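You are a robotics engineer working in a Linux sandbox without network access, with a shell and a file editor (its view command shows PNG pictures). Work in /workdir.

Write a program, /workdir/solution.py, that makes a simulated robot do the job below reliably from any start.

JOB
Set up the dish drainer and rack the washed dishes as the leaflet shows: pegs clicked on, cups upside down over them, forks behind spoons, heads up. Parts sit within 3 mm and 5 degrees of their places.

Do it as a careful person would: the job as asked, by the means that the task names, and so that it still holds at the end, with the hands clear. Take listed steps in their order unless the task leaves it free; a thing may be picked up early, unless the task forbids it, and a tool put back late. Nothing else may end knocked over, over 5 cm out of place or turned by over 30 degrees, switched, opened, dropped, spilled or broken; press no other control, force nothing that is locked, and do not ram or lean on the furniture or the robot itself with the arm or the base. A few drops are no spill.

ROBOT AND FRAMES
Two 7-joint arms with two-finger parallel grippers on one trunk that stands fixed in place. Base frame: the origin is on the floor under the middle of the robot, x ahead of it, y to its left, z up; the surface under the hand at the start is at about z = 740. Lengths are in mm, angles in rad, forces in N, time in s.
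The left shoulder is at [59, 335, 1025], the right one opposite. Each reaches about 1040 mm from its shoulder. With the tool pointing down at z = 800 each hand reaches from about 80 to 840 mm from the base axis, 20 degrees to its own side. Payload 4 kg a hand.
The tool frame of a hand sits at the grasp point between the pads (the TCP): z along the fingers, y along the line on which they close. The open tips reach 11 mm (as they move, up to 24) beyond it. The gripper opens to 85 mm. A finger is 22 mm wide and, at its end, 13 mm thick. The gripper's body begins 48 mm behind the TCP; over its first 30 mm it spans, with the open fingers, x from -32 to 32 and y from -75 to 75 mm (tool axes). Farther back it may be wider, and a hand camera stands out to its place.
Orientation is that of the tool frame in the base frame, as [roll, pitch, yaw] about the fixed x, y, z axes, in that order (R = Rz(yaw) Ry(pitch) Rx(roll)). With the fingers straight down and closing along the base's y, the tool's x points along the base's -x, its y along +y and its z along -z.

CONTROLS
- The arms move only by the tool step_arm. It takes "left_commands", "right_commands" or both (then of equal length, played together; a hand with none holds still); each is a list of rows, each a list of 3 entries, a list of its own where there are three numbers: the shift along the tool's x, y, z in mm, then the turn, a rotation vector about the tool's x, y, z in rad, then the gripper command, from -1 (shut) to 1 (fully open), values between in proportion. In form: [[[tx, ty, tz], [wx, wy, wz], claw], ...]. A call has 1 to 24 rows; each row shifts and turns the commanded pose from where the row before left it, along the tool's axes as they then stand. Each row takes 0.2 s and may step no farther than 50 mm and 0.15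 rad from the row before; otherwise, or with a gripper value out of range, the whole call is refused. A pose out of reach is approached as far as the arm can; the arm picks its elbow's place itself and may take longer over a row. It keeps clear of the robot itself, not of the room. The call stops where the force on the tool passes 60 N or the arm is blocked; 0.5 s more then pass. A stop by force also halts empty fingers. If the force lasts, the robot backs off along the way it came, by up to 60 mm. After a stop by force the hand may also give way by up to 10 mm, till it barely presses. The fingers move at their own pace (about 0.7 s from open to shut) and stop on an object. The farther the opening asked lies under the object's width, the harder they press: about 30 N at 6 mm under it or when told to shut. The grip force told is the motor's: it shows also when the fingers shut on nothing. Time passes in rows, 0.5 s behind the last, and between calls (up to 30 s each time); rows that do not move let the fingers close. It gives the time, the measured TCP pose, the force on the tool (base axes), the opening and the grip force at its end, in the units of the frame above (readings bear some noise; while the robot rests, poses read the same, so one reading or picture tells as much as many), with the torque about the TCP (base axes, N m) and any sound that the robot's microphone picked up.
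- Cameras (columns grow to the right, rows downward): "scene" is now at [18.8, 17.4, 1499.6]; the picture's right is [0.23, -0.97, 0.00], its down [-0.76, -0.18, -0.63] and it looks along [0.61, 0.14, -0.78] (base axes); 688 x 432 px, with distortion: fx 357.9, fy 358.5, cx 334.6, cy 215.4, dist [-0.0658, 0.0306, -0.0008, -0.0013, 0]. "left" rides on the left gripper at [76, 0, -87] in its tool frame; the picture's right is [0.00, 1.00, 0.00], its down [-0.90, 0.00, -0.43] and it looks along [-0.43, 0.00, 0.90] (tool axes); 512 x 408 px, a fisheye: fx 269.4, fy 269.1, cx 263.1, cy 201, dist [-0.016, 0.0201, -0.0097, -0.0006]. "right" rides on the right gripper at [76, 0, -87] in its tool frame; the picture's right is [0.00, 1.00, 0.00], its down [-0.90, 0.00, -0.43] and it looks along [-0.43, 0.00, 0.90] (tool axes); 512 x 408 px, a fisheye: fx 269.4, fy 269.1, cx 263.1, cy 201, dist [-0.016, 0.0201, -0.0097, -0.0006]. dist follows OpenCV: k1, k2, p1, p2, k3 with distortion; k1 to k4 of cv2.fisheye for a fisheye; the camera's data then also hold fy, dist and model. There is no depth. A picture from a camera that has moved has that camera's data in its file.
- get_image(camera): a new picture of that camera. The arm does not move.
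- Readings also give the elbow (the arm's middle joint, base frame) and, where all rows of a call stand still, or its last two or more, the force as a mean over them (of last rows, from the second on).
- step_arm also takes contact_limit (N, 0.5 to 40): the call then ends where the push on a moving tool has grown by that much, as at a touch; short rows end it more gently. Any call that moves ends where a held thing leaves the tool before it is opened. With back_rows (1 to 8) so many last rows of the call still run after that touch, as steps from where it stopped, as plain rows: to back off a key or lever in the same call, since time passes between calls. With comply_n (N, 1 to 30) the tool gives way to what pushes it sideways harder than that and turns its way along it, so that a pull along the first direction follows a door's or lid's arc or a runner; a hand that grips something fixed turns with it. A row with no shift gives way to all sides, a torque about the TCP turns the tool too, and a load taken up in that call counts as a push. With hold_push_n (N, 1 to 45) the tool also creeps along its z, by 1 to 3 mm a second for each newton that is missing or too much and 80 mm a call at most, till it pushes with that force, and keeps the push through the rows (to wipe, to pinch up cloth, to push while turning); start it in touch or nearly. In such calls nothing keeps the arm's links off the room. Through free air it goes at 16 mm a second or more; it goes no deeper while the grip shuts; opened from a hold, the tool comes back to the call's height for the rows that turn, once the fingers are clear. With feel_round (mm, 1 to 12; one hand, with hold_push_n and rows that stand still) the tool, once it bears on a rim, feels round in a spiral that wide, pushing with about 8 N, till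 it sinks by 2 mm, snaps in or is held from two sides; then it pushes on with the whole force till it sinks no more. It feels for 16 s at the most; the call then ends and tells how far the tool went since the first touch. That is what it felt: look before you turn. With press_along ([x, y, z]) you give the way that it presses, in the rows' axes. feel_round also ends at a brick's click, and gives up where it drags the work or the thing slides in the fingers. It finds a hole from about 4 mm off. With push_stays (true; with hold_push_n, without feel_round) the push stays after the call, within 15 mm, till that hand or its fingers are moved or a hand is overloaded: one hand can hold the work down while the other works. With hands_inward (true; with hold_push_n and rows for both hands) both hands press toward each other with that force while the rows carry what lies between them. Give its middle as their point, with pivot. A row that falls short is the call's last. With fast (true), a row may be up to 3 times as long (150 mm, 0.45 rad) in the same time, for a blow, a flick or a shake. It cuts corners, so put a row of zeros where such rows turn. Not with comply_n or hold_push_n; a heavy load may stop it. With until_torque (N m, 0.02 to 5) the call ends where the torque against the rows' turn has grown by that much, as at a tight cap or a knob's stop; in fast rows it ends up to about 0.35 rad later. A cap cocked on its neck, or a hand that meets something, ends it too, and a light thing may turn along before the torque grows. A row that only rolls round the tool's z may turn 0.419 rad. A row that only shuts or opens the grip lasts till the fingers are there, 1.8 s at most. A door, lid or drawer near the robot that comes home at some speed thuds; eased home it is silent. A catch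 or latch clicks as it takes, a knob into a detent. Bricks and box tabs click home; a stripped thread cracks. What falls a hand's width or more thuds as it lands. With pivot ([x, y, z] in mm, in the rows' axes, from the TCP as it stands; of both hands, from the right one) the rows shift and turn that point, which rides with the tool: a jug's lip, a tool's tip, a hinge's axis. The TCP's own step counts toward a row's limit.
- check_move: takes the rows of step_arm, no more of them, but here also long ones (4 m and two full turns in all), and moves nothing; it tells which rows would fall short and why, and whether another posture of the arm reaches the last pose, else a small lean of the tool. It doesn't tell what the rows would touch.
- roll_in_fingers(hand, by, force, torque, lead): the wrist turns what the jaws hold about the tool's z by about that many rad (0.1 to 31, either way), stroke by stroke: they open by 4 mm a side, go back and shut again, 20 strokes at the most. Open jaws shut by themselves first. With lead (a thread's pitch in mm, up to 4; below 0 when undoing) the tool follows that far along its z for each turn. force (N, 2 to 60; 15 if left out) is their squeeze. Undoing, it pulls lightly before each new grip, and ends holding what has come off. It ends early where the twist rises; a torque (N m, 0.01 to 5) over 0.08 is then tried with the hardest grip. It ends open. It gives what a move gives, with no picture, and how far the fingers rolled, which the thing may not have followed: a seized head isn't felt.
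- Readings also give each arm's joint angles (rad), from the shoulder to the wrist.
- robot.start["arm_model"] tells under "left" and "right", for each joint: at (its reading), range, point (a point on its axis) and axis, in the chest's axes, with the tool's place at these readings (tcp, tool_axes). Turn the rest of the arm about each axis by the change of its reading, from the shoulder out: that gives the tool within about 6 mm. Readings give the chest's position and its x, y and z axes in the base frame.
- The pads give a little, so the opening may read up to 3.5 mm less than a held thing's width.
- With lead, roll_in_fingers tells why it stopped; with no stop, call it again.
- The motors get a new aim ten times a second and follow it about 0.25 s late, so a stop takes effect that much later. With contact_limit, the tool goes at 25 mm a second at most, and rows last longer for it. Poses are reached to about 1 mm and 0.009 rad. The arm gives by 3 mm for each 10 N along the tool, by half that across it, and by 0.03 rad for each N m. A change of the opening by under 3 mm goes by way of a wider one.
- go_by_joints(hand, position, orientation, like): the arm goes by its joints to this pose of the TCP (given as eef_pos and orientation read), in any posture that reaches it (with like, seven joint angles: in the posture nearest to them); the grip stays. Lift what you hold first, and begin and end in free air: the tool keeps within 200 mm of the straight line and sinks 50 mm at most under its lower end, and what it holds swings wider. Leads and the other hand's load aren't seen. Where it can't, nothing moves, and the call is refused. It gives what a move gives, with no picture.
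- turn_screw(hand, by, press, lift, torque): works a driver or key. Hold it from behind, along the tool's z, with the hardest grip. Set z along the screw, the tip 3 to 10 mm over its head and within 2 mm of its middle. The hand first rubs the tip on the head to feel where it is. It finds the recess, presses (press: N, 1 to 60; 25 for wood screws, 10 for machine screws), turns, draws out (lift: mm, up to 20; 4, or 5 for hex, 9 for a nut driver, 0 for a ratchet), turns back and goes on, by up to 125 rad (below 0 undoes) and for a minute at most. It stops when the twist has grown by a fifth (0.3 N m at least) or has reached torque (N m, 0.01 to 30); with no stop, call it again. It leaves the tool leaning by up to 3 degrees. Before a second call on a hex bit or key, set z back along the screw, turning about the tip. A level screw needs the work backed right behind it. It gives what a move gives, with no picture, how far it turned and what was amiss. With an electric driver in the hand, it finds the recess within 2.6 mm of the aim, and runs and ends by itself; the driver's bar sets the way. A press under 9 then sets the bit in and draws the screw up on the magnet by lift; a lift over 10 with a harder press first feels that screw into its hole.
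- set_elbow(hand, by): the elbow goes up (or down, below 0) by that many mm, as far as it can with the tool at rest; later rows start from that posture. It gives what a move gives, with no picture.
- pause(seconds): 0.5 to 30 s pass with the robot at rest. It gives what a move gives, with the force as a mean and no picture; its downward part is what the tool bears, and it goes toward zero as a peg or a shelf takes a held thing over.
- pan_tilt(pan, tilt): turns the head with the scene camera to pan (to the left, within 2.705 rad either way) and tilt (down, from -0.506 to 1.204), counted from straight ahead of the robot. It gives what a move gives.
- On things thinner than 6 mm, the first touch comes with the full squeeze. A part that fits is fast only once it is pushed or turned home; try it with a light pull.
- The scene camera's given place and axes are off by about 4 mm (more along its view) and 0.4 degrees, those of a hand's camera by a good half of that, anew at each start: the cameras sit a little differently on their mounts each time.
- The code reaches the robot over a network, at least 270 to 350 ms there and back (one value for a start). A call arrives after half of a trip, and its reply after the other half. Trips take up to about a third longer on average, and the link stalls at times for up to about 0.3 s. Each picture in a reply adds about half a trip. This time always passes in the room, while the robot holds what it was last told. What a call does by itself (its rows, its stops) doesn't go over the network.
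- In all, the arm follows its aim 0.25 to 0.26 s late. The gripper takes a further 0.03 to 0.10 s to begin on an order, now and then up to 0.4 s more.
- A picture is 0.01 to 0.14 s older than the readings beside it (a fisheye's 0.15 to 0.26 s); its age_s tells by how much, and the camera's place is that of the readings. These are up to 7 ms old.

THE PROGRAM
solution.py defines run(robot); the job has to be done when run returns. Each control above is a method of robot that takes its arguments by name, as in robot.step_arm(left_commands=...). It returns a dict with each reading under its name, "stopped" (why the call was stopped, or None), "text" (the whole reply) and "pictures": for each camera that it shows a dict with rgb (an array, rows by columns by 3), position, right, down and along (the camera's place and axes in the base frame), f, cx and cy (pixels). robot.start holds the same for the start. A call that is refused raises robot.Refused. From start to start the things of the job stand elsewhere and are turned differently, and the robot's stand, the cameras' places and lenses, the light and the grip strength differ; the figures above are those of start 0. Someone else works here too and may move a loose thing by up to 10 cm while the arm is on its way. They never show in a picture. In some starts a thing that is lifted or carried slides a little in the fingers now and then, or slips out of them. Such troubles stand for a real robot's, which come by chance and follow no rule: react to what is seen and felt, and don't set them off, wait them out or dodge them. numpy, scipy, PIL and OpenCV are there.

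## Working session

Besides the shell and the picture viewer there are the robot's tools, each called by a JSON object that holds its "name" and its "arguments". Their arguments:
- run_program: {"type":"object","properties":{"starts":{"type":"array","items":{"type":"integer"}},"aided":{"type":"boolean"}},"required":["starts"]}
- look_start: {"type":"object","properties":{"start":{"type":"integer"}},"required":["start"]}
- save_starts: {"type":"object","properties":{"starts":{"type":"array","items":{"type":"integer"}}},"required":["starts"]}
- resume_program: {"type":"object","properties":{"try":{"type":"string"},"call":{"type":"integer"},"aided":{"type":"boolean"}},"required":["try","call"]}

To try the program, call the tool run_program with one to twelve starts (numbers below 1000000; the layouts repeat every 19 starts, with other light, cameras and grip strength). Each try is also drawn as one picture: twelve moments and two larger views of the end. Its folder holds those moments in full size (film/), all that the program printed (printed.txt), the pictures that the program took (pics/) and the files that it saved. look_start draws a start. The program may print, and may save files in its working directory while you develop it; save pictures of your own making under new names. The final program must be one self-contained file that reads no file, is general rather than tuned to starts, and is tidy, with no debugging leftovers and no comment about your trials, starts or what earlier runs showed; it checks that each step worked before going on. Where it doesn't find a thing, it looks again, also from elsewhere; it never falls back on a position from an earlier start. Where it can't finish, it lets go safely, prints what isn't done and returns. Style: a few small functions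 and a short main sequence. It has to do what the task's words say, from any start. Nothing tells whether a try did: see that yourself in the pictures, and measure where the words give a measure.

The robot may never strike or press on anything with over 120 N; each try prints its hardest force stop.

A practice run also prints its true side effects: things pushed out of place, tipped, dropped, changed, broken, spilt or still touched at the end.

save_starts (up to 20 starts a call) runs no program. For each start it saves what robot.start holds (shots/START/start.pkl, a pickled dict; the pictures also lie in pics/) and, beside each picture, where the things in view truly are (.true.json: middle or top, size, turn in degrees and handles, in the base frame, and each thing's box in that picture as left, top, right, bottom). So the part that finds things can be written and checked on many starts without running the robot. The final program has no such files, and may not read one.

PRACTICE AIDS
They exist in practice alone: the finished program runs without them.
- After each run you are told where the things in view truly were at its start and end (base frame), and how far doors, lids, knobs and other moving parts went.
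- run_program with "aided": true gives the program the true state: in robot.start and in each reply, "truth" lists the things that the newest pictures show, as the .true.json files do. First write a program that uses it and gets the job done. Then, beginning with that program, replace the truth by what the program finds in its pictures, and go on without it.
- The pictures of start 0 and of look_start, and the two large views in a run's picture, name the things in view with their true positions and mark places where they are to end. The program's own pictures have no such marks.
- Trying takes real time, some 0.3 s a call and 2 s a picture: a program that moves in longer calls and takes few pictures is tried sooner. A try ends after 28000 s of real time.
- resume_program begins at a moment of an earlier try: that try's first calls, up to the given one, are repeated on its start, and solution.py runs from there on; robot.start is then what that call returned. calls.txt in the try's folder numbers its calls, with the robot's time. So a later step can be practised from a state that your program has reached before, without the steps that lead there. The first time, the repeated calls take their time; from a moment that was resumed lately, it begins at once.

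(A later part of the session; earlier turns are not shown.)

```bash
cd /workdir; cat src/d_arm.py src/e_plan.py
```

```text
# ---------------------------------------------------------------- the arms

UPPER_ARM, FOREARM, HAND = 420.8, 314.4, 309.5
JOINT_LOW = np.array([-3.05, -2.19, -3.05, 0.04, -3.05, -2.04, -3.05])
JOINT_HIGH = np.array([3.05, 2.19, 3.05, 2.53, 3.05, 2.04, 3.05])
DOWN = turn(x=180)


def hand_pose(point, azimuth, lean):
    """Fingers down at the point, leaning towards the azimuth, with the camera on that side."""
    return shift(*point) @ turn(z=azimuth) @ turn(y=-lean) @ DOWN


def spin(axis, angles):
    """Rotation matrices about the y (1) or z (2) axis."""
    i, j = (axis + 1) % 3, (axis + 2) % 3
    matrices = np.zeros(np.shape(angles) + (3, 3))
    matrices[..., axis, axis] = 1
    matrices[..., i, i] = matrices[..., j, j] = np.cos(angles)
    matrices[..., j, i], matrices[..., i, j] = np.sin(angles), -np.sin(angles)
    return matrices


class Arm:
    def __init__(self, robot, side):
        self.robot, self.side = robot, side
        self.outward = 1 if side == 'left' else -1
        self.signs = np.array([-1, 1, 1, 1, 1, 1, 1] if side == 'left' else [1, 1, -1, 1, -1, 1, -1])
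        self.shoulder = np.array(robot.start['chest position']) + (60, 330 * self.outward, 0)
        self.bias = np.zeros(3)
        self.claw, self.clicked = 1.0, False
        self.load = self.held = self.grasp = None
        self.read(robot.start)
        self.camera = inv(self.pose) @ Picture(robot.start['pictures'][side]).pose

    def read(self, reply):
        self.pose = shift(*(reply[f'{self.side}_eef_pos'] + self.bias))
        self.pose[:3, :3] = Rotation.from_euler('xyz', reply[f'{self.side}_orientation']).as_matrix()
        self.joints = np.array(reply[f'{self.side}_joint angles'])
        self.opening = reply[f'{self.side}_opening']
        self.force = np.array(reply[f'{self.side}_wrist_force'])
        if self.load:
            self.load.pose = self.pose @ self.held
        return reply

    @property
    def shape(self):
        return hand_shape(int(np.clip(round(self.opening), 0, 85)))

    def tool_pose(self, joints):
        a = joints * self.signs
        upper = spin(2, a[0]) @ spin(1, a[1]) @ spin(2, a[2])
        fore = upper @ spin(1, a[3])
        pose = np.eye(4)
        pose[:3, :3] = fore @ spin(2, a[4]) @ spin(1, a[5]) @ spin(2, a[6] + np.pi)
        pose[:3, 3] = self.shoulder + UPPER_ARM * upper[:, 2] + FOREARM * fore[:, 2] + HAND * pose[:3, 2]
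        return pose

    def postures(self, pose):
        """Joint angles for the pose, for several places of the elbow and both of the wrist, and their strain."""
        swivel = np.radians(np.arange(-75, 76, 15))
        wrist = pose[:3, 3] - HAND * pose[:3, 2] - self.shoulder
        reach = norm(wrist)
        along = wrist / reach
        up = np.array([0, 0, 1]) - along[2] * along
        aside = (np.outer(np.cos(swivel), up) + np.outer(np.sin(swivel), np.cross(along, up))) / norm(up)
        cosine = np.clip((UPPER_ARM ** 2 + reach ** 2 - FOREARM ** 2) / (2 * UPPER_ARM * reach), -1, 1)
        elbow = cosine * along + np.sqrt(1 - cosine ** 2) * aside
        a = np.zeros((len(swivel), 7))
        a[:, 0], a[:, 1] = np.arctan2(elbow[:, 1], elbow[:, 0]), np.arccos(elbow[:, 2].clip(-1, 1))
        axes = spin(2, a[:, 0]) @ spin(1, a[:, 1])
        fore = np.einsum('nji,nj->ni', axes, wrist - UPPER_ARM * elbow)
        a[:, 2], a[:, 3] = np.arctan2(fore[:, 1], fore[:, 0]), np.arctan2(norm(fore[:, :2], axis=1), fore[:, 2])
        rest = (axes @ spin(2, a[:, 2]) @ spin(1, a[:, 3])).transpose(0, 2, 1) @ pose[:3, :3]
        a[:, 4], a[:, 5] = np.arctan2(rest[:, 1, 2], rest[:, 0, 2]), np.arccos(rest[:, 2, 2].clip(-1, 1))
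        a[:, 6] = np.arctan2(-rest[:, 2, 1], rest[:, 2, 0])
        flipped = a * (1, 1, 1, 1, 1, -1, 1) - np.pi * np.sign(a) * (0, 0, 0, 0, 1, 0, 1)
        joints = np.r_[a, flipped] * self.signs
        margin = np.minimum(joints - JOINT_LOW, JOINT_HIGH - joints)
        strain = (np.tile(swivel, 2) ** 2 + 3 * (ramp(-margin / (.6, .4, .6, .45, .8, .5, .9), -1, 0) ** 2).sum(1)
                  + 4 * ramp(-joints[:, 3], -0.9, -0.2) ** 2 + 2 * ramp(-np.abs(joints[:, 5]), -0.45, 0) ** 2
                  + 2 * ramp(-self.outward * np.arctan2(wrist[1], wrist[0]), 0.5, 1.5))
        return joints, np.where((margin > (.1, .1, .1, .06, .2, .1, .2)).all(1) & (joints[:, 3] > 0.25), strain, np.inf)

    def posture(self, poses, near=None, weight=0.1):
        """The easiest joint angles at the first pose from which the others are reached too, and their strain."""
        options = [self.postures(pose) for pose in poses]
        joints = options[0][0]
        strain = np.max([strain + 100 * (np.abs(other - joints).max(1) > 2) for other, strain in options], axis=0)
        strain = strain + weight * np.abs(joints - (self.joints if near is None else near)).sum(1)
        return joints[strain.argmin()], strain.min() if strain.min() < 100 else np.inf

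    def step(self, rows, **options):
        reply = self.read(self.robot.step_arm(**{f'{self.side}_commands': rows}, **options))
        self.clicked |= 'snap' in reply['text']
        return reply

    def wait(self, count=1, **options):
        return self.step([[[0, 0, 0], [0, 0, 0], self.claw]] * count, **options)

    def glide(self, target, stride=30.0, touch=None):
        """Goes straight to the target; tells whether it was stopped on the way."""
        while True:
            total = untwist(inv(self.pose) @ target)
            count = int(max(norm(total[:3]) / stride, norm(total[3:]) / 6)) + 1
            rows = [[(turn(*-total[3:] * i / count)[:3, :3] @ total[:3] / count).tolist(),
                     np.radians(total[3:] / count).tolist(), self.claw] for i in range(count)]
            rows.append([[0, 0, 0], [0, 0, 0], self.claw])
            stopped = self.step(rows[:24], **({'contact_limit': touch} if touch else {}))['stopped']
            if stopped or len(rows) <= 25:
                return bool(stopped)

    def go(self, target, stride=30.0, within=2.5, touch=None):
        """Goes straight to the target through free air."""
        for attempt in range(3):
            if self.glide(between(self.pose, target, 0.7) if attempt else target, stride, touch):
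                raise Trouble(f'the {self.side} hand was stopped on its way')
            distance, angle = gap(self.pose, target)
            if distance < within and angle < 1:
                return
        if distance > 4 or angle > 2:
            raise Trouble(f'the {self.side} hand fell short')

    def swing(self, pose, joints, splits=2):
        """Goes to the pose by the joints, in shorter parts where the robot finds no way."""
        angles = Rotation.from_matrix(pose[:3, :3]).as_euler('xyz')
        try:
            reply = self.robot.go_by_joints(hand=self.side, position=(pose[:3, 3] - self.bias).tolist(),
                                            orientation=angles.tolist(), like=joints.tolist())
        except self.robot.Refused:
            if not splits:
                raise Trouble(f'the {self.side} arm finds no way')
            halfway = (self.joints + joints) / 2
            self.swing(self.tool_pose(halfway), halfway, splits - 1)
            return self.swing(pose, joints, splits - 1)
        if self.read(reply)['stopped']:
            raise Trouble(f'the {self.side} arm was stopped: {reply["stopped"]}')

    def jaws(self, opening):
        self.claw = float(np.clip(opening / 42.5 - 1, -1, 1))
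        self.wait()

    def open_for(self, grasp):
        self.grasp = grasp
        self.jaws(grasp.opening)

    def look(self):
        data = self.robot.get_image(camera=self.side)['pictures'][self.side]
        return Picture(data, self.pose @ self.camera, (self.shape, self.pose))


# ---------------------------------------------------------------- planning

BACK_OFF = 45.0
OVERHEAD = 90.0


def clearance(bodies, things, limit=40.0):
    """The least distance of the bodies, each a (shape, pose), from the table and the things."""
    points = np.concatenate([moved(pose, shape.skin) for shape, pose in bodies])
    least = min(limit, points[:, 2].min() - TABLE)
    for thing in things:
        near = ((points - thing.middle) ** 2).sum(1) < (thing.kind.shape.radius + max(least, 0)) ** 2
        if near.any():
            least = min(least, thing.kind.shape.distance(moved(inv(thing.pose), points[near]), max(least, 0.1)))
    return least


def bodies_at(arm, pose):
    return [(arm.shape, pose)] + ([(arm.load.kind.shape, pose @ arm.held)] if arm.load else [])


def height_of(bodies):
    return min(moved(pose, shape.corners)[:, 2].min() for shape, pose in bodies) - TABLE


def raised(arm, pose, height, give=None):
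    """The pose higher up, and nearer to the shoulder (by give at most) where the arm's reach asks for that."""
    wrist = moved(pose, (0, 0, -HAND)) + (0, 0, height) - arm.shoulder
    spread = norm(wrist[:2])
    inward = np.clip(spread - np.sqrt(max(690 ** 2 - wrist[2] ** 2, 0)), 0, give or 0.7 * max(height - 40, 0))
    return shift(*-wrist[:2] / spread * inward, height) @ pose


def is_clear(arm, start, end, things):
    """Whether the straight way is free, or at least not tighter than its start."""
    distance, angle = gap(start, end)
    length, done = distance + 4 * angle, 0.0
    room = clearance(bodies_at(arm, start), things)
    least = min(room, 8) - 2
    while done < length and room > least:
        done = min(done + max(room, 5), length)
        room = clearance(bodies_at(arm, between(start, end, done / length)), things)
    return room > least


def route(arm, target, joints, things):
    """Free poses over the hand and over the target, between which the arm can swing by its joints."""
    @functools.cache
    def escape(end, height, inward):
        pose, near = (target, joints) if end else (arm.pose, arm.joints)
        towards = (arm.shoulder - pose[:3, 3])[:2]
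        top = shift(*towards / norm(towards) * inward) @ raised(arm, pose, height)
        top_joints, strain = arm.posture([top], near, 3)
        if (strain < np.inf and height_of(bodies_at(arm, top)) > OVERHEAD - 1
                and clearance(bodies_at(arm, top), things) > 25 and is_clear(arm, pose, top, things)):
            return top, top_joints if end or height or inward else arm.joints

    def free(first, last):
        for share in np.linspace(0, 1, int(np.abs(last - first).max() / 0.1) + 3)[1:-1]:
            bodies, margin = bodies_at(arm, arm.tool_pose(first + share * (last - first))), 25 * np.sin(np.pi * share)
            if height_of(bodies) < OVERHEAD - 10 or clearance(bodies, things, 50) < 20 + margin:
                return False
        return True

    offsets = list(itertools.product((0, 30, 60, 100, 150, 220), (0, 70, 160)))
    for first, last in sorted(itertools.product(offsets, repeat=2), key=lambda pair: sum(pair[0] + pair[1])):
        rise, fall = escape(0, *first), escape(1, *last)
        if rise and fall and free(rise[1], fall[1]):
            return rise[0], *fall
    raise Trouble(f'no free way for the {arm.side} arm')


def travel(arm, target, things, near=None):
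    """Takes the hand, with what it holds, over the things to the target, in a posture near the given one."""
    things = [thing for thing in things if thing is not arm.load]
    joints, strain = arm.posture([target]) if near is None else arm.posture([target], near, 3)
    if strain == np.inf:
        raise Trouble(f"out of the {arm.side} arm's reach")
    distance, angle = gap(arm.pose, target)
    if distance < 100 and angle < 25 and np.abs(joints - arm.joints).max() < 0.7:
        if is_clear(arm, arm.pose, target, things) or is_clear(arm, target, arm.pose, things):
            return arm.go(target)
    rise, fall, fall_joints = route(arm, target, joints, things)
    if gap(arm.pose, rise)[0] > 1:
        arm.go(rise, within=6)
    arm.swing(fall, fall_joints)
    if gap(fall, target)[0] > 1:
        arm.go(target)


@dataclass(eq=False)
class Grasp:
    """The tool's pose on a thing, the thing's width there, and the openings before and after holding it."""
    pose: np.ndarray
    width: float
    opening: float
    release: float
    cost: float = 0.0


def pinch(frame, inset, width, opening, release, cost=0.0):
    """A grasp with the finger tips inset mm beyond the origin of the frame."""
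    return Grasp(frame @ shift(z=inset - finger_tip(width)), width, opening, release, cost)


@functools.lru_cache(maxsize=None)
def grasps_of(kind):
    if kind is RACK:
        return [pinch(hand_pose((-32, 0, 58), 0, lean), 14, 69, 82, 78, abs(lean - 20) / 60) for lean in (10, 20, 30, 40)]
    if kind is HOLDER:
        outside = [pinch(hand_pose((0, -lean / 3, 62), 90, lean), 14, 58, 80, 68, abs(lean) / 40)
                   for lean in (-30, -15, 0, 15, 30, 45, 55)]
        dividers = [pinch(hand_pose((-13.75, 0, 78), 0, lean) @ shift(x=11 - 10.5 * np.cos(np.radians(lean))),
                          10.5 * np.sin(np.radians(lean)), 38, 54, 50, 3) for lean in (35, 45)]
        return outside + dividers
    if kind is PEG:
        return [pinch(hand_pose((0, 0, 36), 0, lean), 13, 14.5, 32, 26, abs(lean) / 20) for lean in (0, 15, 30)]
    if kind is PLATE:
        return [pinch(hand_pose((-58, 0, 19), 0, 50) @ turn(z=side), 5, 4, 15, 12) for side in (90, -90)]
    if kind is CUP:
        base = [pinch(turn(x=180) @ hand_pose((0, 0, -16), 0, lean), 13, 51, 74, 63, abs(lean - 20) / 30)
                for lean in (0, 15, 30, 45)]
        return base + [pinch(hand_pose((0, 0, 58), 0, lean), 12, 57, 78, 74, lean / 30) for lean in (0, 20)]
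    return [pinch(hand_pose((depth, 0, 90), 0, lean), 0, 11.4, 28, 18, abs(lean - 70) / 10 + 2 - depth)
            for lean in (65, 70, 75) for depth in (1.5, -1.5)]


def symmetries(kind):
    return [turn(z=angle) for angle in range(0, 360, 15 if kind in (PLATE, CUP, PEG) else 180)]


@dataclass
class Hold:
    """A way to have the hand at a thing: its pose, the joints there and the cost."""
    pose: np.ndarray = None
    joints: np.ndarray = None
    cost: float = np.inf


def best_hold(arm, kind, pose, grip, opening, things, lift=70.0, least=0.5):
    """The easiest way to have the hand at grip on a thing at the pose, in reach and clear, also backed off or raised."""
    options = []
    if kind in CUTLERY:
        things = [thing for thing in things if not (thing.placed and thing.kind in CUTLERY)]
    for tool in [pose @ symmetry @ grip for symmetry in symmetries(kind)]:
        wrist = moved(tool, (0, 0, -HAND))
        if norm(wrist - arm.shoulder) < UPPER_ARM + FOREARM and wrist[2] > TABLE + 90:
            path = [tool, tool @ shift(z=-BACK_OFF), raised(arm, tool, lift)]
            options.append((Hold(tool, *arm.posture(path, weight=0.02)), path))
    best = Hold()
    for hold, path in sorted(options, key=lambda option: option[0].cost):
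        if hold.cost >= best.cost:
            break
        room = 20.0
        for tool in [path[0]] + [between(path[0], end, share) for end in path[1:] for share in (0.3, 0.6, 1)]:
            room = min(room, clearance([(hand_shape(opening), tool)], things, room))
            if room < least:
                break
        else:
            hold.cost += 16 / (room + 2) - 16 / 22
            best = min(best, hold, key=lambda option: option.cost)
    return best


@dataclass
class Plan:
    """An arm takes a thing with a grasp. It sets it down at a stop, or hands it over there, or goes to the goal."""
    cost: float = np.inf
    thing: Thing = None
    arm: Arm = None
    grasp: Grasp = None
    stop: np.ndarray = None
    taker: tuple = None


def hand_as_thing(opening, pose):
    return Thing(Kind('hand', 0, '', hand_shape(round(opening)), []), pose)


def costs_at(ways, kind, pose, things, taking):
    """The cost of each way, an (arm, grasp), to take or to leave a thing at the pose; hopeless ways are left out."""
    costs = {(arm, grasp): best_hold(arm, kind, pose, grasp.pose, grasp.opening if taking else grasp.release, things).cost
             + grasp.cost / 2 for arm, grasp in ways}
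    return dict(sorted(((way, cost) for way, cost in costs.items() if cost < np.inf), key=lambda item: item[1]))


def direct_plan(thing, picks, puts):
    return min([Plan(picks[way] + puts[way], thing, *way) for way in picks if way in puts] + [Plan()],
               key=lambda plan: plan.cost)


def handover_plan(thing, picks, puts, things):
    best = Plan()
    for (giver, first), (taker, second) in itertools.product(list(picks)[:5], list(puts)[:8]):
        cost = picks[giver, first] + puts[taker, second] + 6
        if giver is taker or cost >= best.cost or first.pose[:3, 2] @ second.pose[:3, 2] > -0.5:
            continue
        stop = shift(400, 0, TABLE + 300) @ turn(x=90 * taker.outward * np.sign(second.pose[2, 2]))
        give = best_hold(giver, thing.kind, stop, first.pose, first.release, things, 0)
        if give.cost < np.inf:
            others = things + [hand_as_thing(first.release, give.pose)]
            cost += (give.cost + best_hold(taker, thing.kind, stop, second.pose, second.opening, others, 0).cost) / 3
            best = min(best, Plan(cost, thing, giver, first, stop, (taker, second)), key=lambda plan: plan.cost)
    return best


def free_stands(kind, things, spots, near):
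    """For the free ones of the spots, nearest first, the poses in which a thing of the kind can rest there."""
    for spot in sorted(spots, key=lambda spot: norm(spot - near)):
        if all(other.kind.shape.distance(moved(inv(other.pose), [spot + (0, 0, 10)]), 200) > kind.shape.radius + 15
               for other in things):
            yield [shift(*spot) @ turn(z=yaw) @ stance for stance, headings in
                   (kind.mishaps if kind in CUTLERY else kind.stances) for yaw in range(*headings, 30)]


def stopover_plan(thing, picks, puts, things, spots):
    """Sets the thing down on a free spot, from where it can be taken to the goal."""
    best, kind = Plan(), thing.kind
    for stops in itertools.islice(free_stands(kind, things, spots, (thing.middle + (1040, 0, 1480)) / 3), 12):
        for stop in stops:
            leave = costs_at(list(picks)[:4], kind, stop, things, False)
            take = costs_at(list(puts)[:4], kind, stop, things, True) if leave else {}
            if take:
                first, second = direct_plan(thing, picks, leave), direct_plan(thing, take, puts)
                plan = Plan(first.cost + second.cost + 3, thing, first.arm, first.grasp, stop)
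                best = min(best, plan, key=lambda option: option.cost)
        if best.cost < np.inf:
            break
    return best


def plan_for(arms, candidates, goal, things, spots):
    """The easiest way to get one of the candidates to the goal."""
    kind = candidates[0].kind
    ways = list(itertools.product(arms, grasps_of(kind)))
    puts = costs_at(ways, kind, goal, [thing for thing in things if thing not in candidates], False)
    starts = [(thing, costs_at(ways, kind, thing.pose, others, True), others)
              for thing in candidates for others in [[other for other in things if other is not thing]]]
    plans = [direct_plan(thing, picks, puts) for thing, picks, _ in starts]
    if min(plan.cost for plan in plans) > 9:
        plans += [handover_plan(thing, picks, puts, others) for thing, picks, others in starts]
    if min(plan.cost for plan in plans) > 14:
        plans += [stopover_plan(thing, picks, puts, others, spots) for thing, picks, others in starts]
    best = min(plans, key=lambda plan: plan.cost)
    if best.cost == np.inf:
        raise Trouble(f'no way to get a {kind.name} to its place')
    return best
```

```bash
cd /workdir; cat src/f_scene.py src/g_job.py
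```

```text
# ---------------------------------------------------------------- keeping track of the things

GROUPS = [[PLATE], [CUP], [HOLDER], CUTLERY, [PEG], [RACK]]
HEAD_VIEWS = [(0.1, 0.82), (0.45, 0.85), (-0.35, 0.85), (0.1, 0.6), (0.1, 1.1)]
STUD_VIEWS = [(-16, -50, 70, 55, 300), (-66, -100, 70, 0, 230), (-166, 100, 35, 0, 230), (-66, 0, -70, 0, 340),
              (-66, 50, -70, 40, 230)]


class Scene:
    """The robot and what it knows of the things on the table."""

    def __init__(self, robot):
        self.robot = robot
        self.arms = [Arm(robot, side) for side in ('left', 'right')]
        self.things, self.spots = [], []
        self.head_error = np.eye(4)

    def the(self, kind):
        return next((thing for thing in self.things if thing.kind is kind), None)

    def others(self, *these):
        return [thing for thing in self.things if thing not in these]

    def loose(self):
        return [thing for thing in self.things if not thing.placed and thing not in [arm.load for arm in self.arms]]

    def head_picture(self, pan, tilt):
        self.robot.pan_tilt(pan=pan, tilt=tilt)
        data = self.robot.get_image(camera='scene')['pictures']['scene']
        return Picture(data, Picture(data).pose @ self.head_error)


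def park(scene, *arms):
    for arm in arms:
        pose = hand_pose((200, 560 * arm.outward, TABLE + 340), 45 * arm.outward, 0)
        if gap(arm.pose, pose)[0] > 30:
            travel(arm, pose, scene.things)


def view_of(arm, point, azimuth, lean, distance):
    """A tool pose from which the hand's camera looks at the point; the azimuth counts from the shoulder's view."""
    x, y, _ = point - arm.shoulder
    pose = hand_pose(point, np.degrees(np.arctan2(y, x)) + azimuth, lean)
    return raised(arm, shift(*point - moved(pose @ arm.camera, (0, 0, distance))) @ pose, 0, 150)


def find_drainer(scene):
    for pan, tilt in HEAD_VIEWS:
        picture = scene.head_picture(pan, tilt)
        find_things(picture, [[DRAINER]], scene.things)
        if scene.things:
            drainer = scene.the(DRAINER)
            scene.things.append(Thing(LEAFLET, find_leaflet(picture, drainer).pose, placed=True))
            drainer.placed = True
            return picture
    raise Trouble('the drainer is nowhere to be seen')


def calibrate(scene, head_picture):
    """Finds how the cameras sit and where the drainer stands, from pictures of its studs."""
    drainer, sightings = scene.the(DRAINER), []
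    for number, arm in enumerate(scene.arms):
        for x, y, azimuth, lean, distance in STUD_VIEWS:
            point = moved(drainer.pose, (x, y * arm.outward, STUD_TOP))
            with contextlib.suppress(Trouble):
                travel(arm, view_of(arm, point, azimuth * arm.outward, lean, distance), scene.things)
                picture = arm.look()
                sightings += [(number, picture, *spot) for spot in stud_spots(picture, drainer)]
        park(scene, arm)

    def misses(x):
        stand, errors = drainer.pose @ twist([x[0], x[1], 0, 0, 0, x[2]]), x[3:].reshape(2, 9)
        pixels = [picture.project(moved(stand, top), shift(*errors[number, 6:]) @ picture.pose @ twist(errors[number, :6]))
                  - pixel for number, picture, top, pixel in sightings]
        return np.r_[np.ravel(pixels), (0.25 * errors / np.repeat([4, 0.4, 1.5], 3)).ravel()]

    result = least_squares(misses, np.zeros(21), loss='soft_l1', f_scale=0.4)
    result = least_squares(misses, result.x, loss='cauchy', f_scale=0.6)
    if len(sightings) < 16 or np.median(np.abs(result.fun)) > 0.6:
        raise Trouble('the studs do not show clearly')
    drainer.pose = drainer.pose @ twist([*result.x[:2], 0, 0, 0, result.x[2]])
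    for arm, error in zip(scene.arms, result.x[3:].reshape(2, 9)):
        arm.camera, arm.bias, arm.pose = arm.camera @ twist(error[:6]), error[6:], shift(*error[6:]) @ arm.pose
    seen = fit_standing(head_picture, DRAINER, drainer.pose, [], 25, 2).pose
    slack = np.array([4, 4, 10, 0.4, 0.4, 0.4])
    start = refine(head_picture, DRAINER, seen, head_picture.pose, slack, []).pose
    scene.head_error = inv(head_picture.pose) @ drainer.pose @ inv(start) @ head_picture.pose


def review(scene, picture, things):
    """Fits the things anew where the picture shows them well, and forgets those that are gone."""
    for thing in things:
        group = next(group for group in GROUPS if thing.kind in group)
        others, grain = scene.others(thing), picture.pixel_size(thing.middle)
        in_view = picture.outline(thing.kind.shape, thing.pose, others)[2]
        if in_view < 0.3:
            continue
        fits = [(fit_standing(picture, kind, thing.pose, others, 14, 8), kind) for kind in group]
        fit, kind = max(fits, key=lambda item: item[0].match)
        if in_view < 0.55:
            if fit.match > 0.7 and kind is thing.kind and 3 * grain < thing.grain:
                thing.pose, thing.grain = fit.pose, 3 * grain
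        elif fit.match < 0.5:
            scene.things.remove(thing)
        elif grain < 1.5 * thing.grain or gap(thing.pose, fit.pose)[0] > 4 * grain:
            thing.kind, thing.pose, thing.grain = kind, fit.pose, grain


def look_closely(scene):
    """Shows the things that are only roughly known to a hand's camera."""
    for thing in sorted(scene.loose(), key=lambda thing: -thing.middle[1]):
        if thing in scene.things and thing.grain > 2:
            arm = scene.arms[int(thing.middle[1] < 0)]
            with contextlib.suppress(Trouble):
                park(scene, *[other for other in scene.arms if other is not arm])
                travel(arm, view_of(arm, thing.middle, 0, 20, 300), scene.things)
                picture = arm.look()
                review(scene, picture, [other for other in scene.loose() if picture.pixel_size(other.middle) < 2])


def follow_drainer(scene, picture, reach, angle):
    """Fits the drainer together with what stands firmly on it; where that fit holds, all on it moves along."""
    drainer = scene.the(DRAINER)
    riders = [thing for thing in scene.things if thing.placed and thing.kind is not LEAFLET]
    firm = [thing for thing in riders if thing.kind not in (PLATE, FORK, SPOON)]
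    whole = replace(DRAINER, shape=Assembly([(thing.kind.shape, inv(drainer.pose) @ thing.pose) for thing in firm]))
    spans = PLANAR * np.repeat([reach, angle], 3)
    fit = track(picture, whole, drainer.pose, shift(*drainer.middle), spans, scene.others(*firm))
    if fit.match > 0.5 and fit.in_view > 0.08 and gap(fit.pose, drainer.pose)[0] > (0 if picture.hand else 6):
        motion = fit.pose @ inv(drainer.pose)
        for thing in riders:
            thing.pose = motion @ thing.pose
    return fit.match > 0.5 or fit.in_view < 0.08


def survey(scene):
    """Looks from one place after another till all things are found."""
    def pictures():
        for pan, tilt in HEAD_VIEWS:
            park(scene, *scene.arms)
            picture = scene.head_picture(pan, tilt)
            follow_drainer(scene, picture, 105, 30)
            yield picture
        for arm, (x, y) in itertools.product(scene.arms, ((-100, 100), (100, 150), (100, 400), (-150, 400))):
            with contextlib.suppress(Trouble):
                park(scene, *[other for other in scene.arms if other is not arm])
                point = moved(scene.the(DRAINER).pose, (x, y * arm.outward, 0))
                travel(arm, view_of(arm, point, 0, 35, 400), scene.things)
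                yield arm.look()

    for picture in pictures():
        review(scene, picture, scene.loose())
        for mishaps in (False, False, True):
            find_things(picture, GROUPS, scene.things, mishaps)
        look_closely(scene)
        if not any(missing(group, scene.things) for group in GROUPS):
            return


def table_spots(things):
    """Places among the things, which are surely on the table, away from the rest that the cutlery lies on."""
    hull = ConvexHull([thing.middle[:2] for thing in things]).equations
    spots = [spot for spot in WORK_AREA if (spot[:2] % 40 < 20).all() and (hull @ (*spot[:2], 1)).max() < -15]
    return [spot for spot in spots + [np.r_[thing.middle[:2], TABLE] for thing in things]
            if all(norm(spot - thing.middle) > 140 for thing in things if thing.kind in CUTLERY)]


# ---------------------------------------------------------------- handling

@dataclass
class Step:
    """Things of a kind go to places on their host. way_in leads there by offsets,
    play is how far above or below its place a thing may meet its seat, and sway is how it may
    shift and lean there once it is let go."""
    kind: Kind
    host: Kind
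    places: list
    way_in: list
    play: float
    sway: tuple


def offset(up, left=0, back=0, roll=0, pitch=0):
    return np.array([back, left, up, roll, pitch, 0])


PAST_HEADS = [offset(105, -4, -100, 7, 25), offset(95, -4, roll=7), offset(78, -4, roll=7), offset(40, -1, roll=7), offset(18)]
STEPS = [
    Step(RACK, DRAINER, [RACK_PLACE], [offset(25), offset(8)], 2.5, (5, 5, 0, 0, 0, 3)),
    Step(HOLDER, DRAINER, [HOLDER_PLACE], [offset(35), offset(19)], 4, (5, 5, 0, 0, 0, 3)),
    Step(PEG, DRAINER, [shift(x, y, FLOOR) for x, y in STUDS], [offset(30), offset(13)], 3, (2, 2, 0, 0, 0, 0)),
    Step(PLATE, RACK, [shift(0, y + 12, 72) @ turn(x=90) for y in (48, 16, -16, -48)],
         [offset(110, 4), offset(72, 4), offset(46, 4), offset(34)], 14, (3, 5, 0, 6, 0, 0)),
    Step(FORK, HOLDER, [shift(x, y, 3) for x, y in CELLS[:3]], PAST_HEADS, 10, (0, 0, 0, 10, 9, 0)),
    Step(SPOON, HOLDER, [shift(x, y, 3) for x, y in CELLS[3:]], PAST_HEADS, 10, (0, 0, 0, 10, 9, 0)),
    Step(CUP, DRAINER, [shift(x, y, FLOOR + 72) @ turn(x=180) for x, y in STUDS[::-1]], [offset(75), offset(8)],
         6, (12, 12, 0, 0, 0, 0)),
]
ROUND_ABOUT = sorted(itertools.product((0, -1.7, 1.7), repeat=2), key=norm)


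def nearest_like(kind, pose, goal):
    """Of the poses in which the thing looks the same, the one nearest to the goal."""
    if len(symmetries(kind)) > 2:
        return pose @ turn(z=heading(inv(pose) @ goal))
    return min((pose @ symmetry for symmetry in symmetries(kind)), key=lambda option: gap(option, goal)[1])


def hold_for(scene, arm, thing, pose, grip, opening, extra=(), lift=70.0):
    hold = best_hold(arm, thing.kind, pose, grip, opening, scene.others(thing) + list(extra), lift)
    if hold.cost == np.inf:
        raise Trouble(f'no room for the {arm.side} hand at the {thing.kind.name}')
    return hold


def inspect(scene, arm, thing):
    """Looks at the thing and its neighbours; they must still be there, and be what they seemed."""
    kind, count, picture = thing.kind, len(scene.things), arm.look()
    near = [other for other in scene.loose() if norm(other.middle - thing.middle) < 170]
    review(scene, picture, sorted(near, key=lambda other: norm(other.middle - thing.middle)))
    if len(scene.things) < count:
        find_things(picture, GROUPS, scene.things)
    if len(scene.things) < count or thing not in scene.things or thing.kind is not kind:
        raise Trouble(f'things have changed round the {kind.name}')


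def close_on(arm, thing, grasp):
    """Shuts the fingers, which bring the thing to their middle and square to themselves."""
    slide = untwist(inv(arm.pose) @ nearest_like(thing.kind, thing.pose, arm.pose @ inv(grasp.pose)) @ grasp.pose)
    arm.jaws(0)
    if not max(grasp.width - 5, 1) < arm.opening < grasp.width + 4:
        raise Trouble(f'the fingers missed the {thing.kind.name}')
    arm.load, arm.held = thing, twist(slide * (1, 0, 1, 0, 1, 0)) @ inv(grasp.pose)


def take(scene, arm, thing, grasp):
    hold = hold_for(scene, arm, thing, thing.pose, grasp.pose, grasp.opening)
    arm.open_for(grasp)
    ready = hold.pose @ shift(z=-BACK_OFF)
    travel(arm, raised(arm, ready, max(OVERHEAD - height_of([(arm.shape, ready)]), 0)), scene.things, hold.joints)
    inspect(scene, arm, thing)
    hold = hold_for(scene, arm, thing, thing.pose, grasp.pose, grasp.opening)
    travel(arm, hold.pose @ shift(z=-BACK_OFF), scene.things, hold.joints)
    inspect(scene, arm, thing)
    target = nearest_like(thing.kind, thing.pose, hold.pose @ inv(grasp.pose)) @ grasp.pose
    arm.go(target @ shift(z=-25), within=1)
    arm.go(target, within=1, touch=8)
    close_on(arm, thing, grasp)
    arm.go(shift(z=40) @ arm.pose)
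    check_load(scene, arm, arm.look())


def check_load(scene, arm, picture):
    """Finds how the thing sits in the fingers now."""
    thing = arm.load
    spans = np.array([9, 1, 9, 18, 0, 0] if thing.kind is PLATE else [9, 0.5, 9, 0.5, 12, 0.5])
    fit = track(picture, thing.kind, thing.pose, arm.pose, spans, scene.others(thing))
    if arm.opening < 1 or fit.match < 0.3:
        raise Trouble(f'the {thing.kind.name} does not sit in the fingers as it should')
    thing.pose, arm.held = fit.pose, inv(arm.pose) @ fit.pose


def check_drainer(scene, picture):
    if not follow_drainer(scene, picture, 12, 3):
        raise Trouble('the drainer is not where it was')


def seat(arm, above, target, step):
    """Lowers the thing till it stands, and tells whether it is home. On the rim of a frame it tries
    round about; a peg is pressed till it clicks."""
    for x, y in ROUND_ABOUT if step.kind in (RACK, HOLDER) else ROUND_ABOUT[:1]:
        arm.go(shift(x, y) @ above, within=0.6)
        arm.clicked = False
        arm.glide(shift(x, y, -step.play) @ target, touch=4)
        if step.kind is PEG and arm.pose[2, 3] < target[2, 3] + 12:
            arm.wait(3, hold_push_n=20, feel_round=4, press_along=(-arm.pose[2, :3]).tolist())
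        if arm.pose[2, 3] < target[2, 3] + step.play:
            return arm.clicked or step.kind is not PEG
    return False


def let_go(arm):
    arm.load = None
    arm.jaws(arm.grasp.release)
    arm.go(arm.pose @ shift(z=-BACK_OFF), stride=15)


def put(scene, arm, step, place):
    """Brings what the arm holds to the place on the step's host and lets it go."""
    thing, host = arm.load, scene.the(step.host)

    def way_in():
        hold = hold_for(scene, arm, thing, host.pose @ place, inv(arm.held), arm.grasp.release)
        frame = host.pose @ shift(*place[:3, 3])
        return [nudged(hold.pose, frame, vector) for vector in step.way_in + [offset(0)]], hold

    for _ in range(6):
        path, hold = way_in()
        travel(arm, path[0], scene.things, hold.joints)
        picture, before = arm.look(), thing.pose
        check_load(scene, arm, picture)
        check_drainer(scene, picture)
        if gap(before, thing.pose)[0] > 8 or gap(before, thing.pose)[1] > 4:
            continue
        path, hold = way_in()
        travel(arm, path[0], scene.things, hold.joints)
        if not any(arm.glide(pose, touch=6) for pose in path[1:-1]) and seat(arm, *path[-2:], step):
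            return let_go(arm)
        arm.go(shift(z=path[0][2, 3] - arm.pose[2, 3]) @ arm.pose, stride=15)
    raise Trouble(f'the {thing.kind.name} does not go into its place')


def set_down(scene, arm, stop):
    """Stands what the arm holds on the table."""
    thing = arm.load
    for height in (60, 25):
        hold = hold_for(scene, arm, thing, stop, inv(arm.held), arm.grasp.release)
        travel(arm, shift(z=height) @ hold.pose, scene.things, hold.joints)
        with contextlib.suppress(Trouble):
            check_load(scene, arm, arm.look())
    arm.glide(shift(z=-20) @ hold.pose, touch=4)
    let_go(arm)
    thing.pose, thing.grain = stop, np.inf


def hand_over(scene, giver, taker, grasp, stop):
    thing = giver.load
    give = hold_for(scene, giver, thing, stop, inv(giver.held), giver.grasp.release, lift=0)
    travel(giver, give.pose, scene.things, give.joints)
    check_load(scene, giver, giver.look())
    hand = hand_as_thing(giver.grasp.release, giver.pose)
    hold = hold_for(scene, taker, thing, thing.pose, grasp.pose, grasp.opening, [hand], lift=0)
    taker.open_for(grasp)
    travel(taker, hold.pose @ shift(z=-90), scene.things + [hand], hold.joints)
    taker.go(hold.pose @ shift(z=-35), within=1)
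    taker.go(hold.pose, within=1, touch=8)
    close_on(taker, thing, grasp)
    let_go(giver)
    giver.go(giver.pose @ shift(z=-50))
    park(scene, giver)


def check_place(scene, arm, thing, step, place):
    """Looks at the thing that was let go, if need be from elsewhere; tells how far it stands from its place."""
    host = scene.the(step.host)
    for azimuth in (None, 0, 50, -50):
        with contextlib.suppress(Trouble):
            if azimuth is not None:
                travel(arm, view_of(arm, thing.middle, azimuth, 40, 270), scene.things)
            picture = arm.look()
            check_drainer(scene, picture)
            goal, frame = host.pose @ place, host.pose @ shift(*place[:3, 3])
            fit = track(picture, thing.kind, goal, frame, np.array(step.sway), scene.others(thing))
            if fit.match > 0.45 and fit.in_view > 0.2:
                thing.pose = fit.pose
                return gap(fit.pose, goal)[0]
    scene.things.remove(thing)
    raise Trouble(f'the {thing.kind.name} is not in its place')


def deliver(scene, step, place, tolerance):
    """Moves one thing of the step's kind to the place, or to a stop on its way there; tells whether it is there."""
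    goal = scene.the(step.host).pose @ place
    candidates = [thing for thing in scene.loose() if thing.kind is step.kind]
    if not candidates:
        raise Trouble(f'there is no {step.kind.name} to be seen')
    in_the_way = [thing for thing in candidates if overlap(thing, Thing(step.kind, goal))]
    plan = plan_for(scene.arms, in_the_way or candidates, goal, scene.things, scene.spots)
    thing, arm = plan.thing, plan.arm
    park(scene, *[other for other in scene.arms if other is not arm])
    take(scene, arm, thing, plan.grasp)
    if plan.taker:
        hand_over(scene, arm, *plan.taker, plan.stop)
        arm = plan.taker[0]
    elif plan.stop is not None:
        set_down(scene, arm, plan.stop)
        return False
    put(scene, arm, step, place)
    thing.placed = check_place(scene, arm, thing, step, place) < tolerance or step.kind is not CUP
    return thing.placed


def resting_place(scene, arm):
    thing, others = arm.load, scene.others(arm.load)
    for stops in free_stands(thing.kind, others, scene.spots, thing.middle):
        for stop in stops:
            if best_hold(arm, thing.kind, stop, inv(arm.held), arm.grasp.release, others).cost < 6:
                return stop
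    raise Trouble(f'there is no room to set the {thing.kind.name} down')


def clear_hands(scene):
    """Sets down what the hands still hold and takes them out of the way."""
    for arm in sorted(scene.arms, key=lambda arm: arm.load is not None):
        arm.wait(3)
        if arm.load and arm.opening < 1.5:
            scene.things.remove(arm.load)
            arm.load = None
        if arm.load:
            set_down(scene, arm, resting_place(scene, arm))
        elif arm.grasp and clearance(bodies_at(arm, arm.pose), scene.things) < 25:
            arm.jaws(arm.grasp.opening)
            arm.glide(arm.pose @ shift(z=-BACK_OFF), touch=10)
        park(scene, arm)


def fill(scene, step, place):
    """Gets a thing to the place; after trouble it clears the hands, looks round and begins anew."""
    troubled = False
    for attempt in range(8):
        try:
            if troubled:
                clear_hands(scene)
                survey(scene)
            troubled = False
            if deliver(scene, step, place, 2.5 + attempt / 2):
                return
        except Trouble as trouble:
            print(f'Trying again: {trouble}.')
            troubled = True
    raise Trouble(f'a {step.kind.name} could not be put in its place')


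def prepare(scene):
    park(scene, *scene.arms)
    for attempts_left in (2, 1, 0):
        try:
            scene.things.clear()
            calibrate(scene, find_drainer(scene))
            break
        except Trouble:
            if not attempts_left:
                raise
    survey(scene)
    scene.spots = table_spots(scene.things)


def run(robot):
    scene = Scene(robot)
    to_do = [(step, place) for step in STEPS for place in step.places]
    try:
        prepare(scene)
        while to_do:
            fill(scene, *to_do[0])
            del to_do[0]
        print('The drainer is set up and the dishes are racked.')
    except Trouble as trouble:
        print(f'Stopped: {trouble}. Not in place: {", ".join(step.kind.name for step, _ in to_do)}.')
    with contextlib.suppress(Trouble):
        clear_hands(scene)
```

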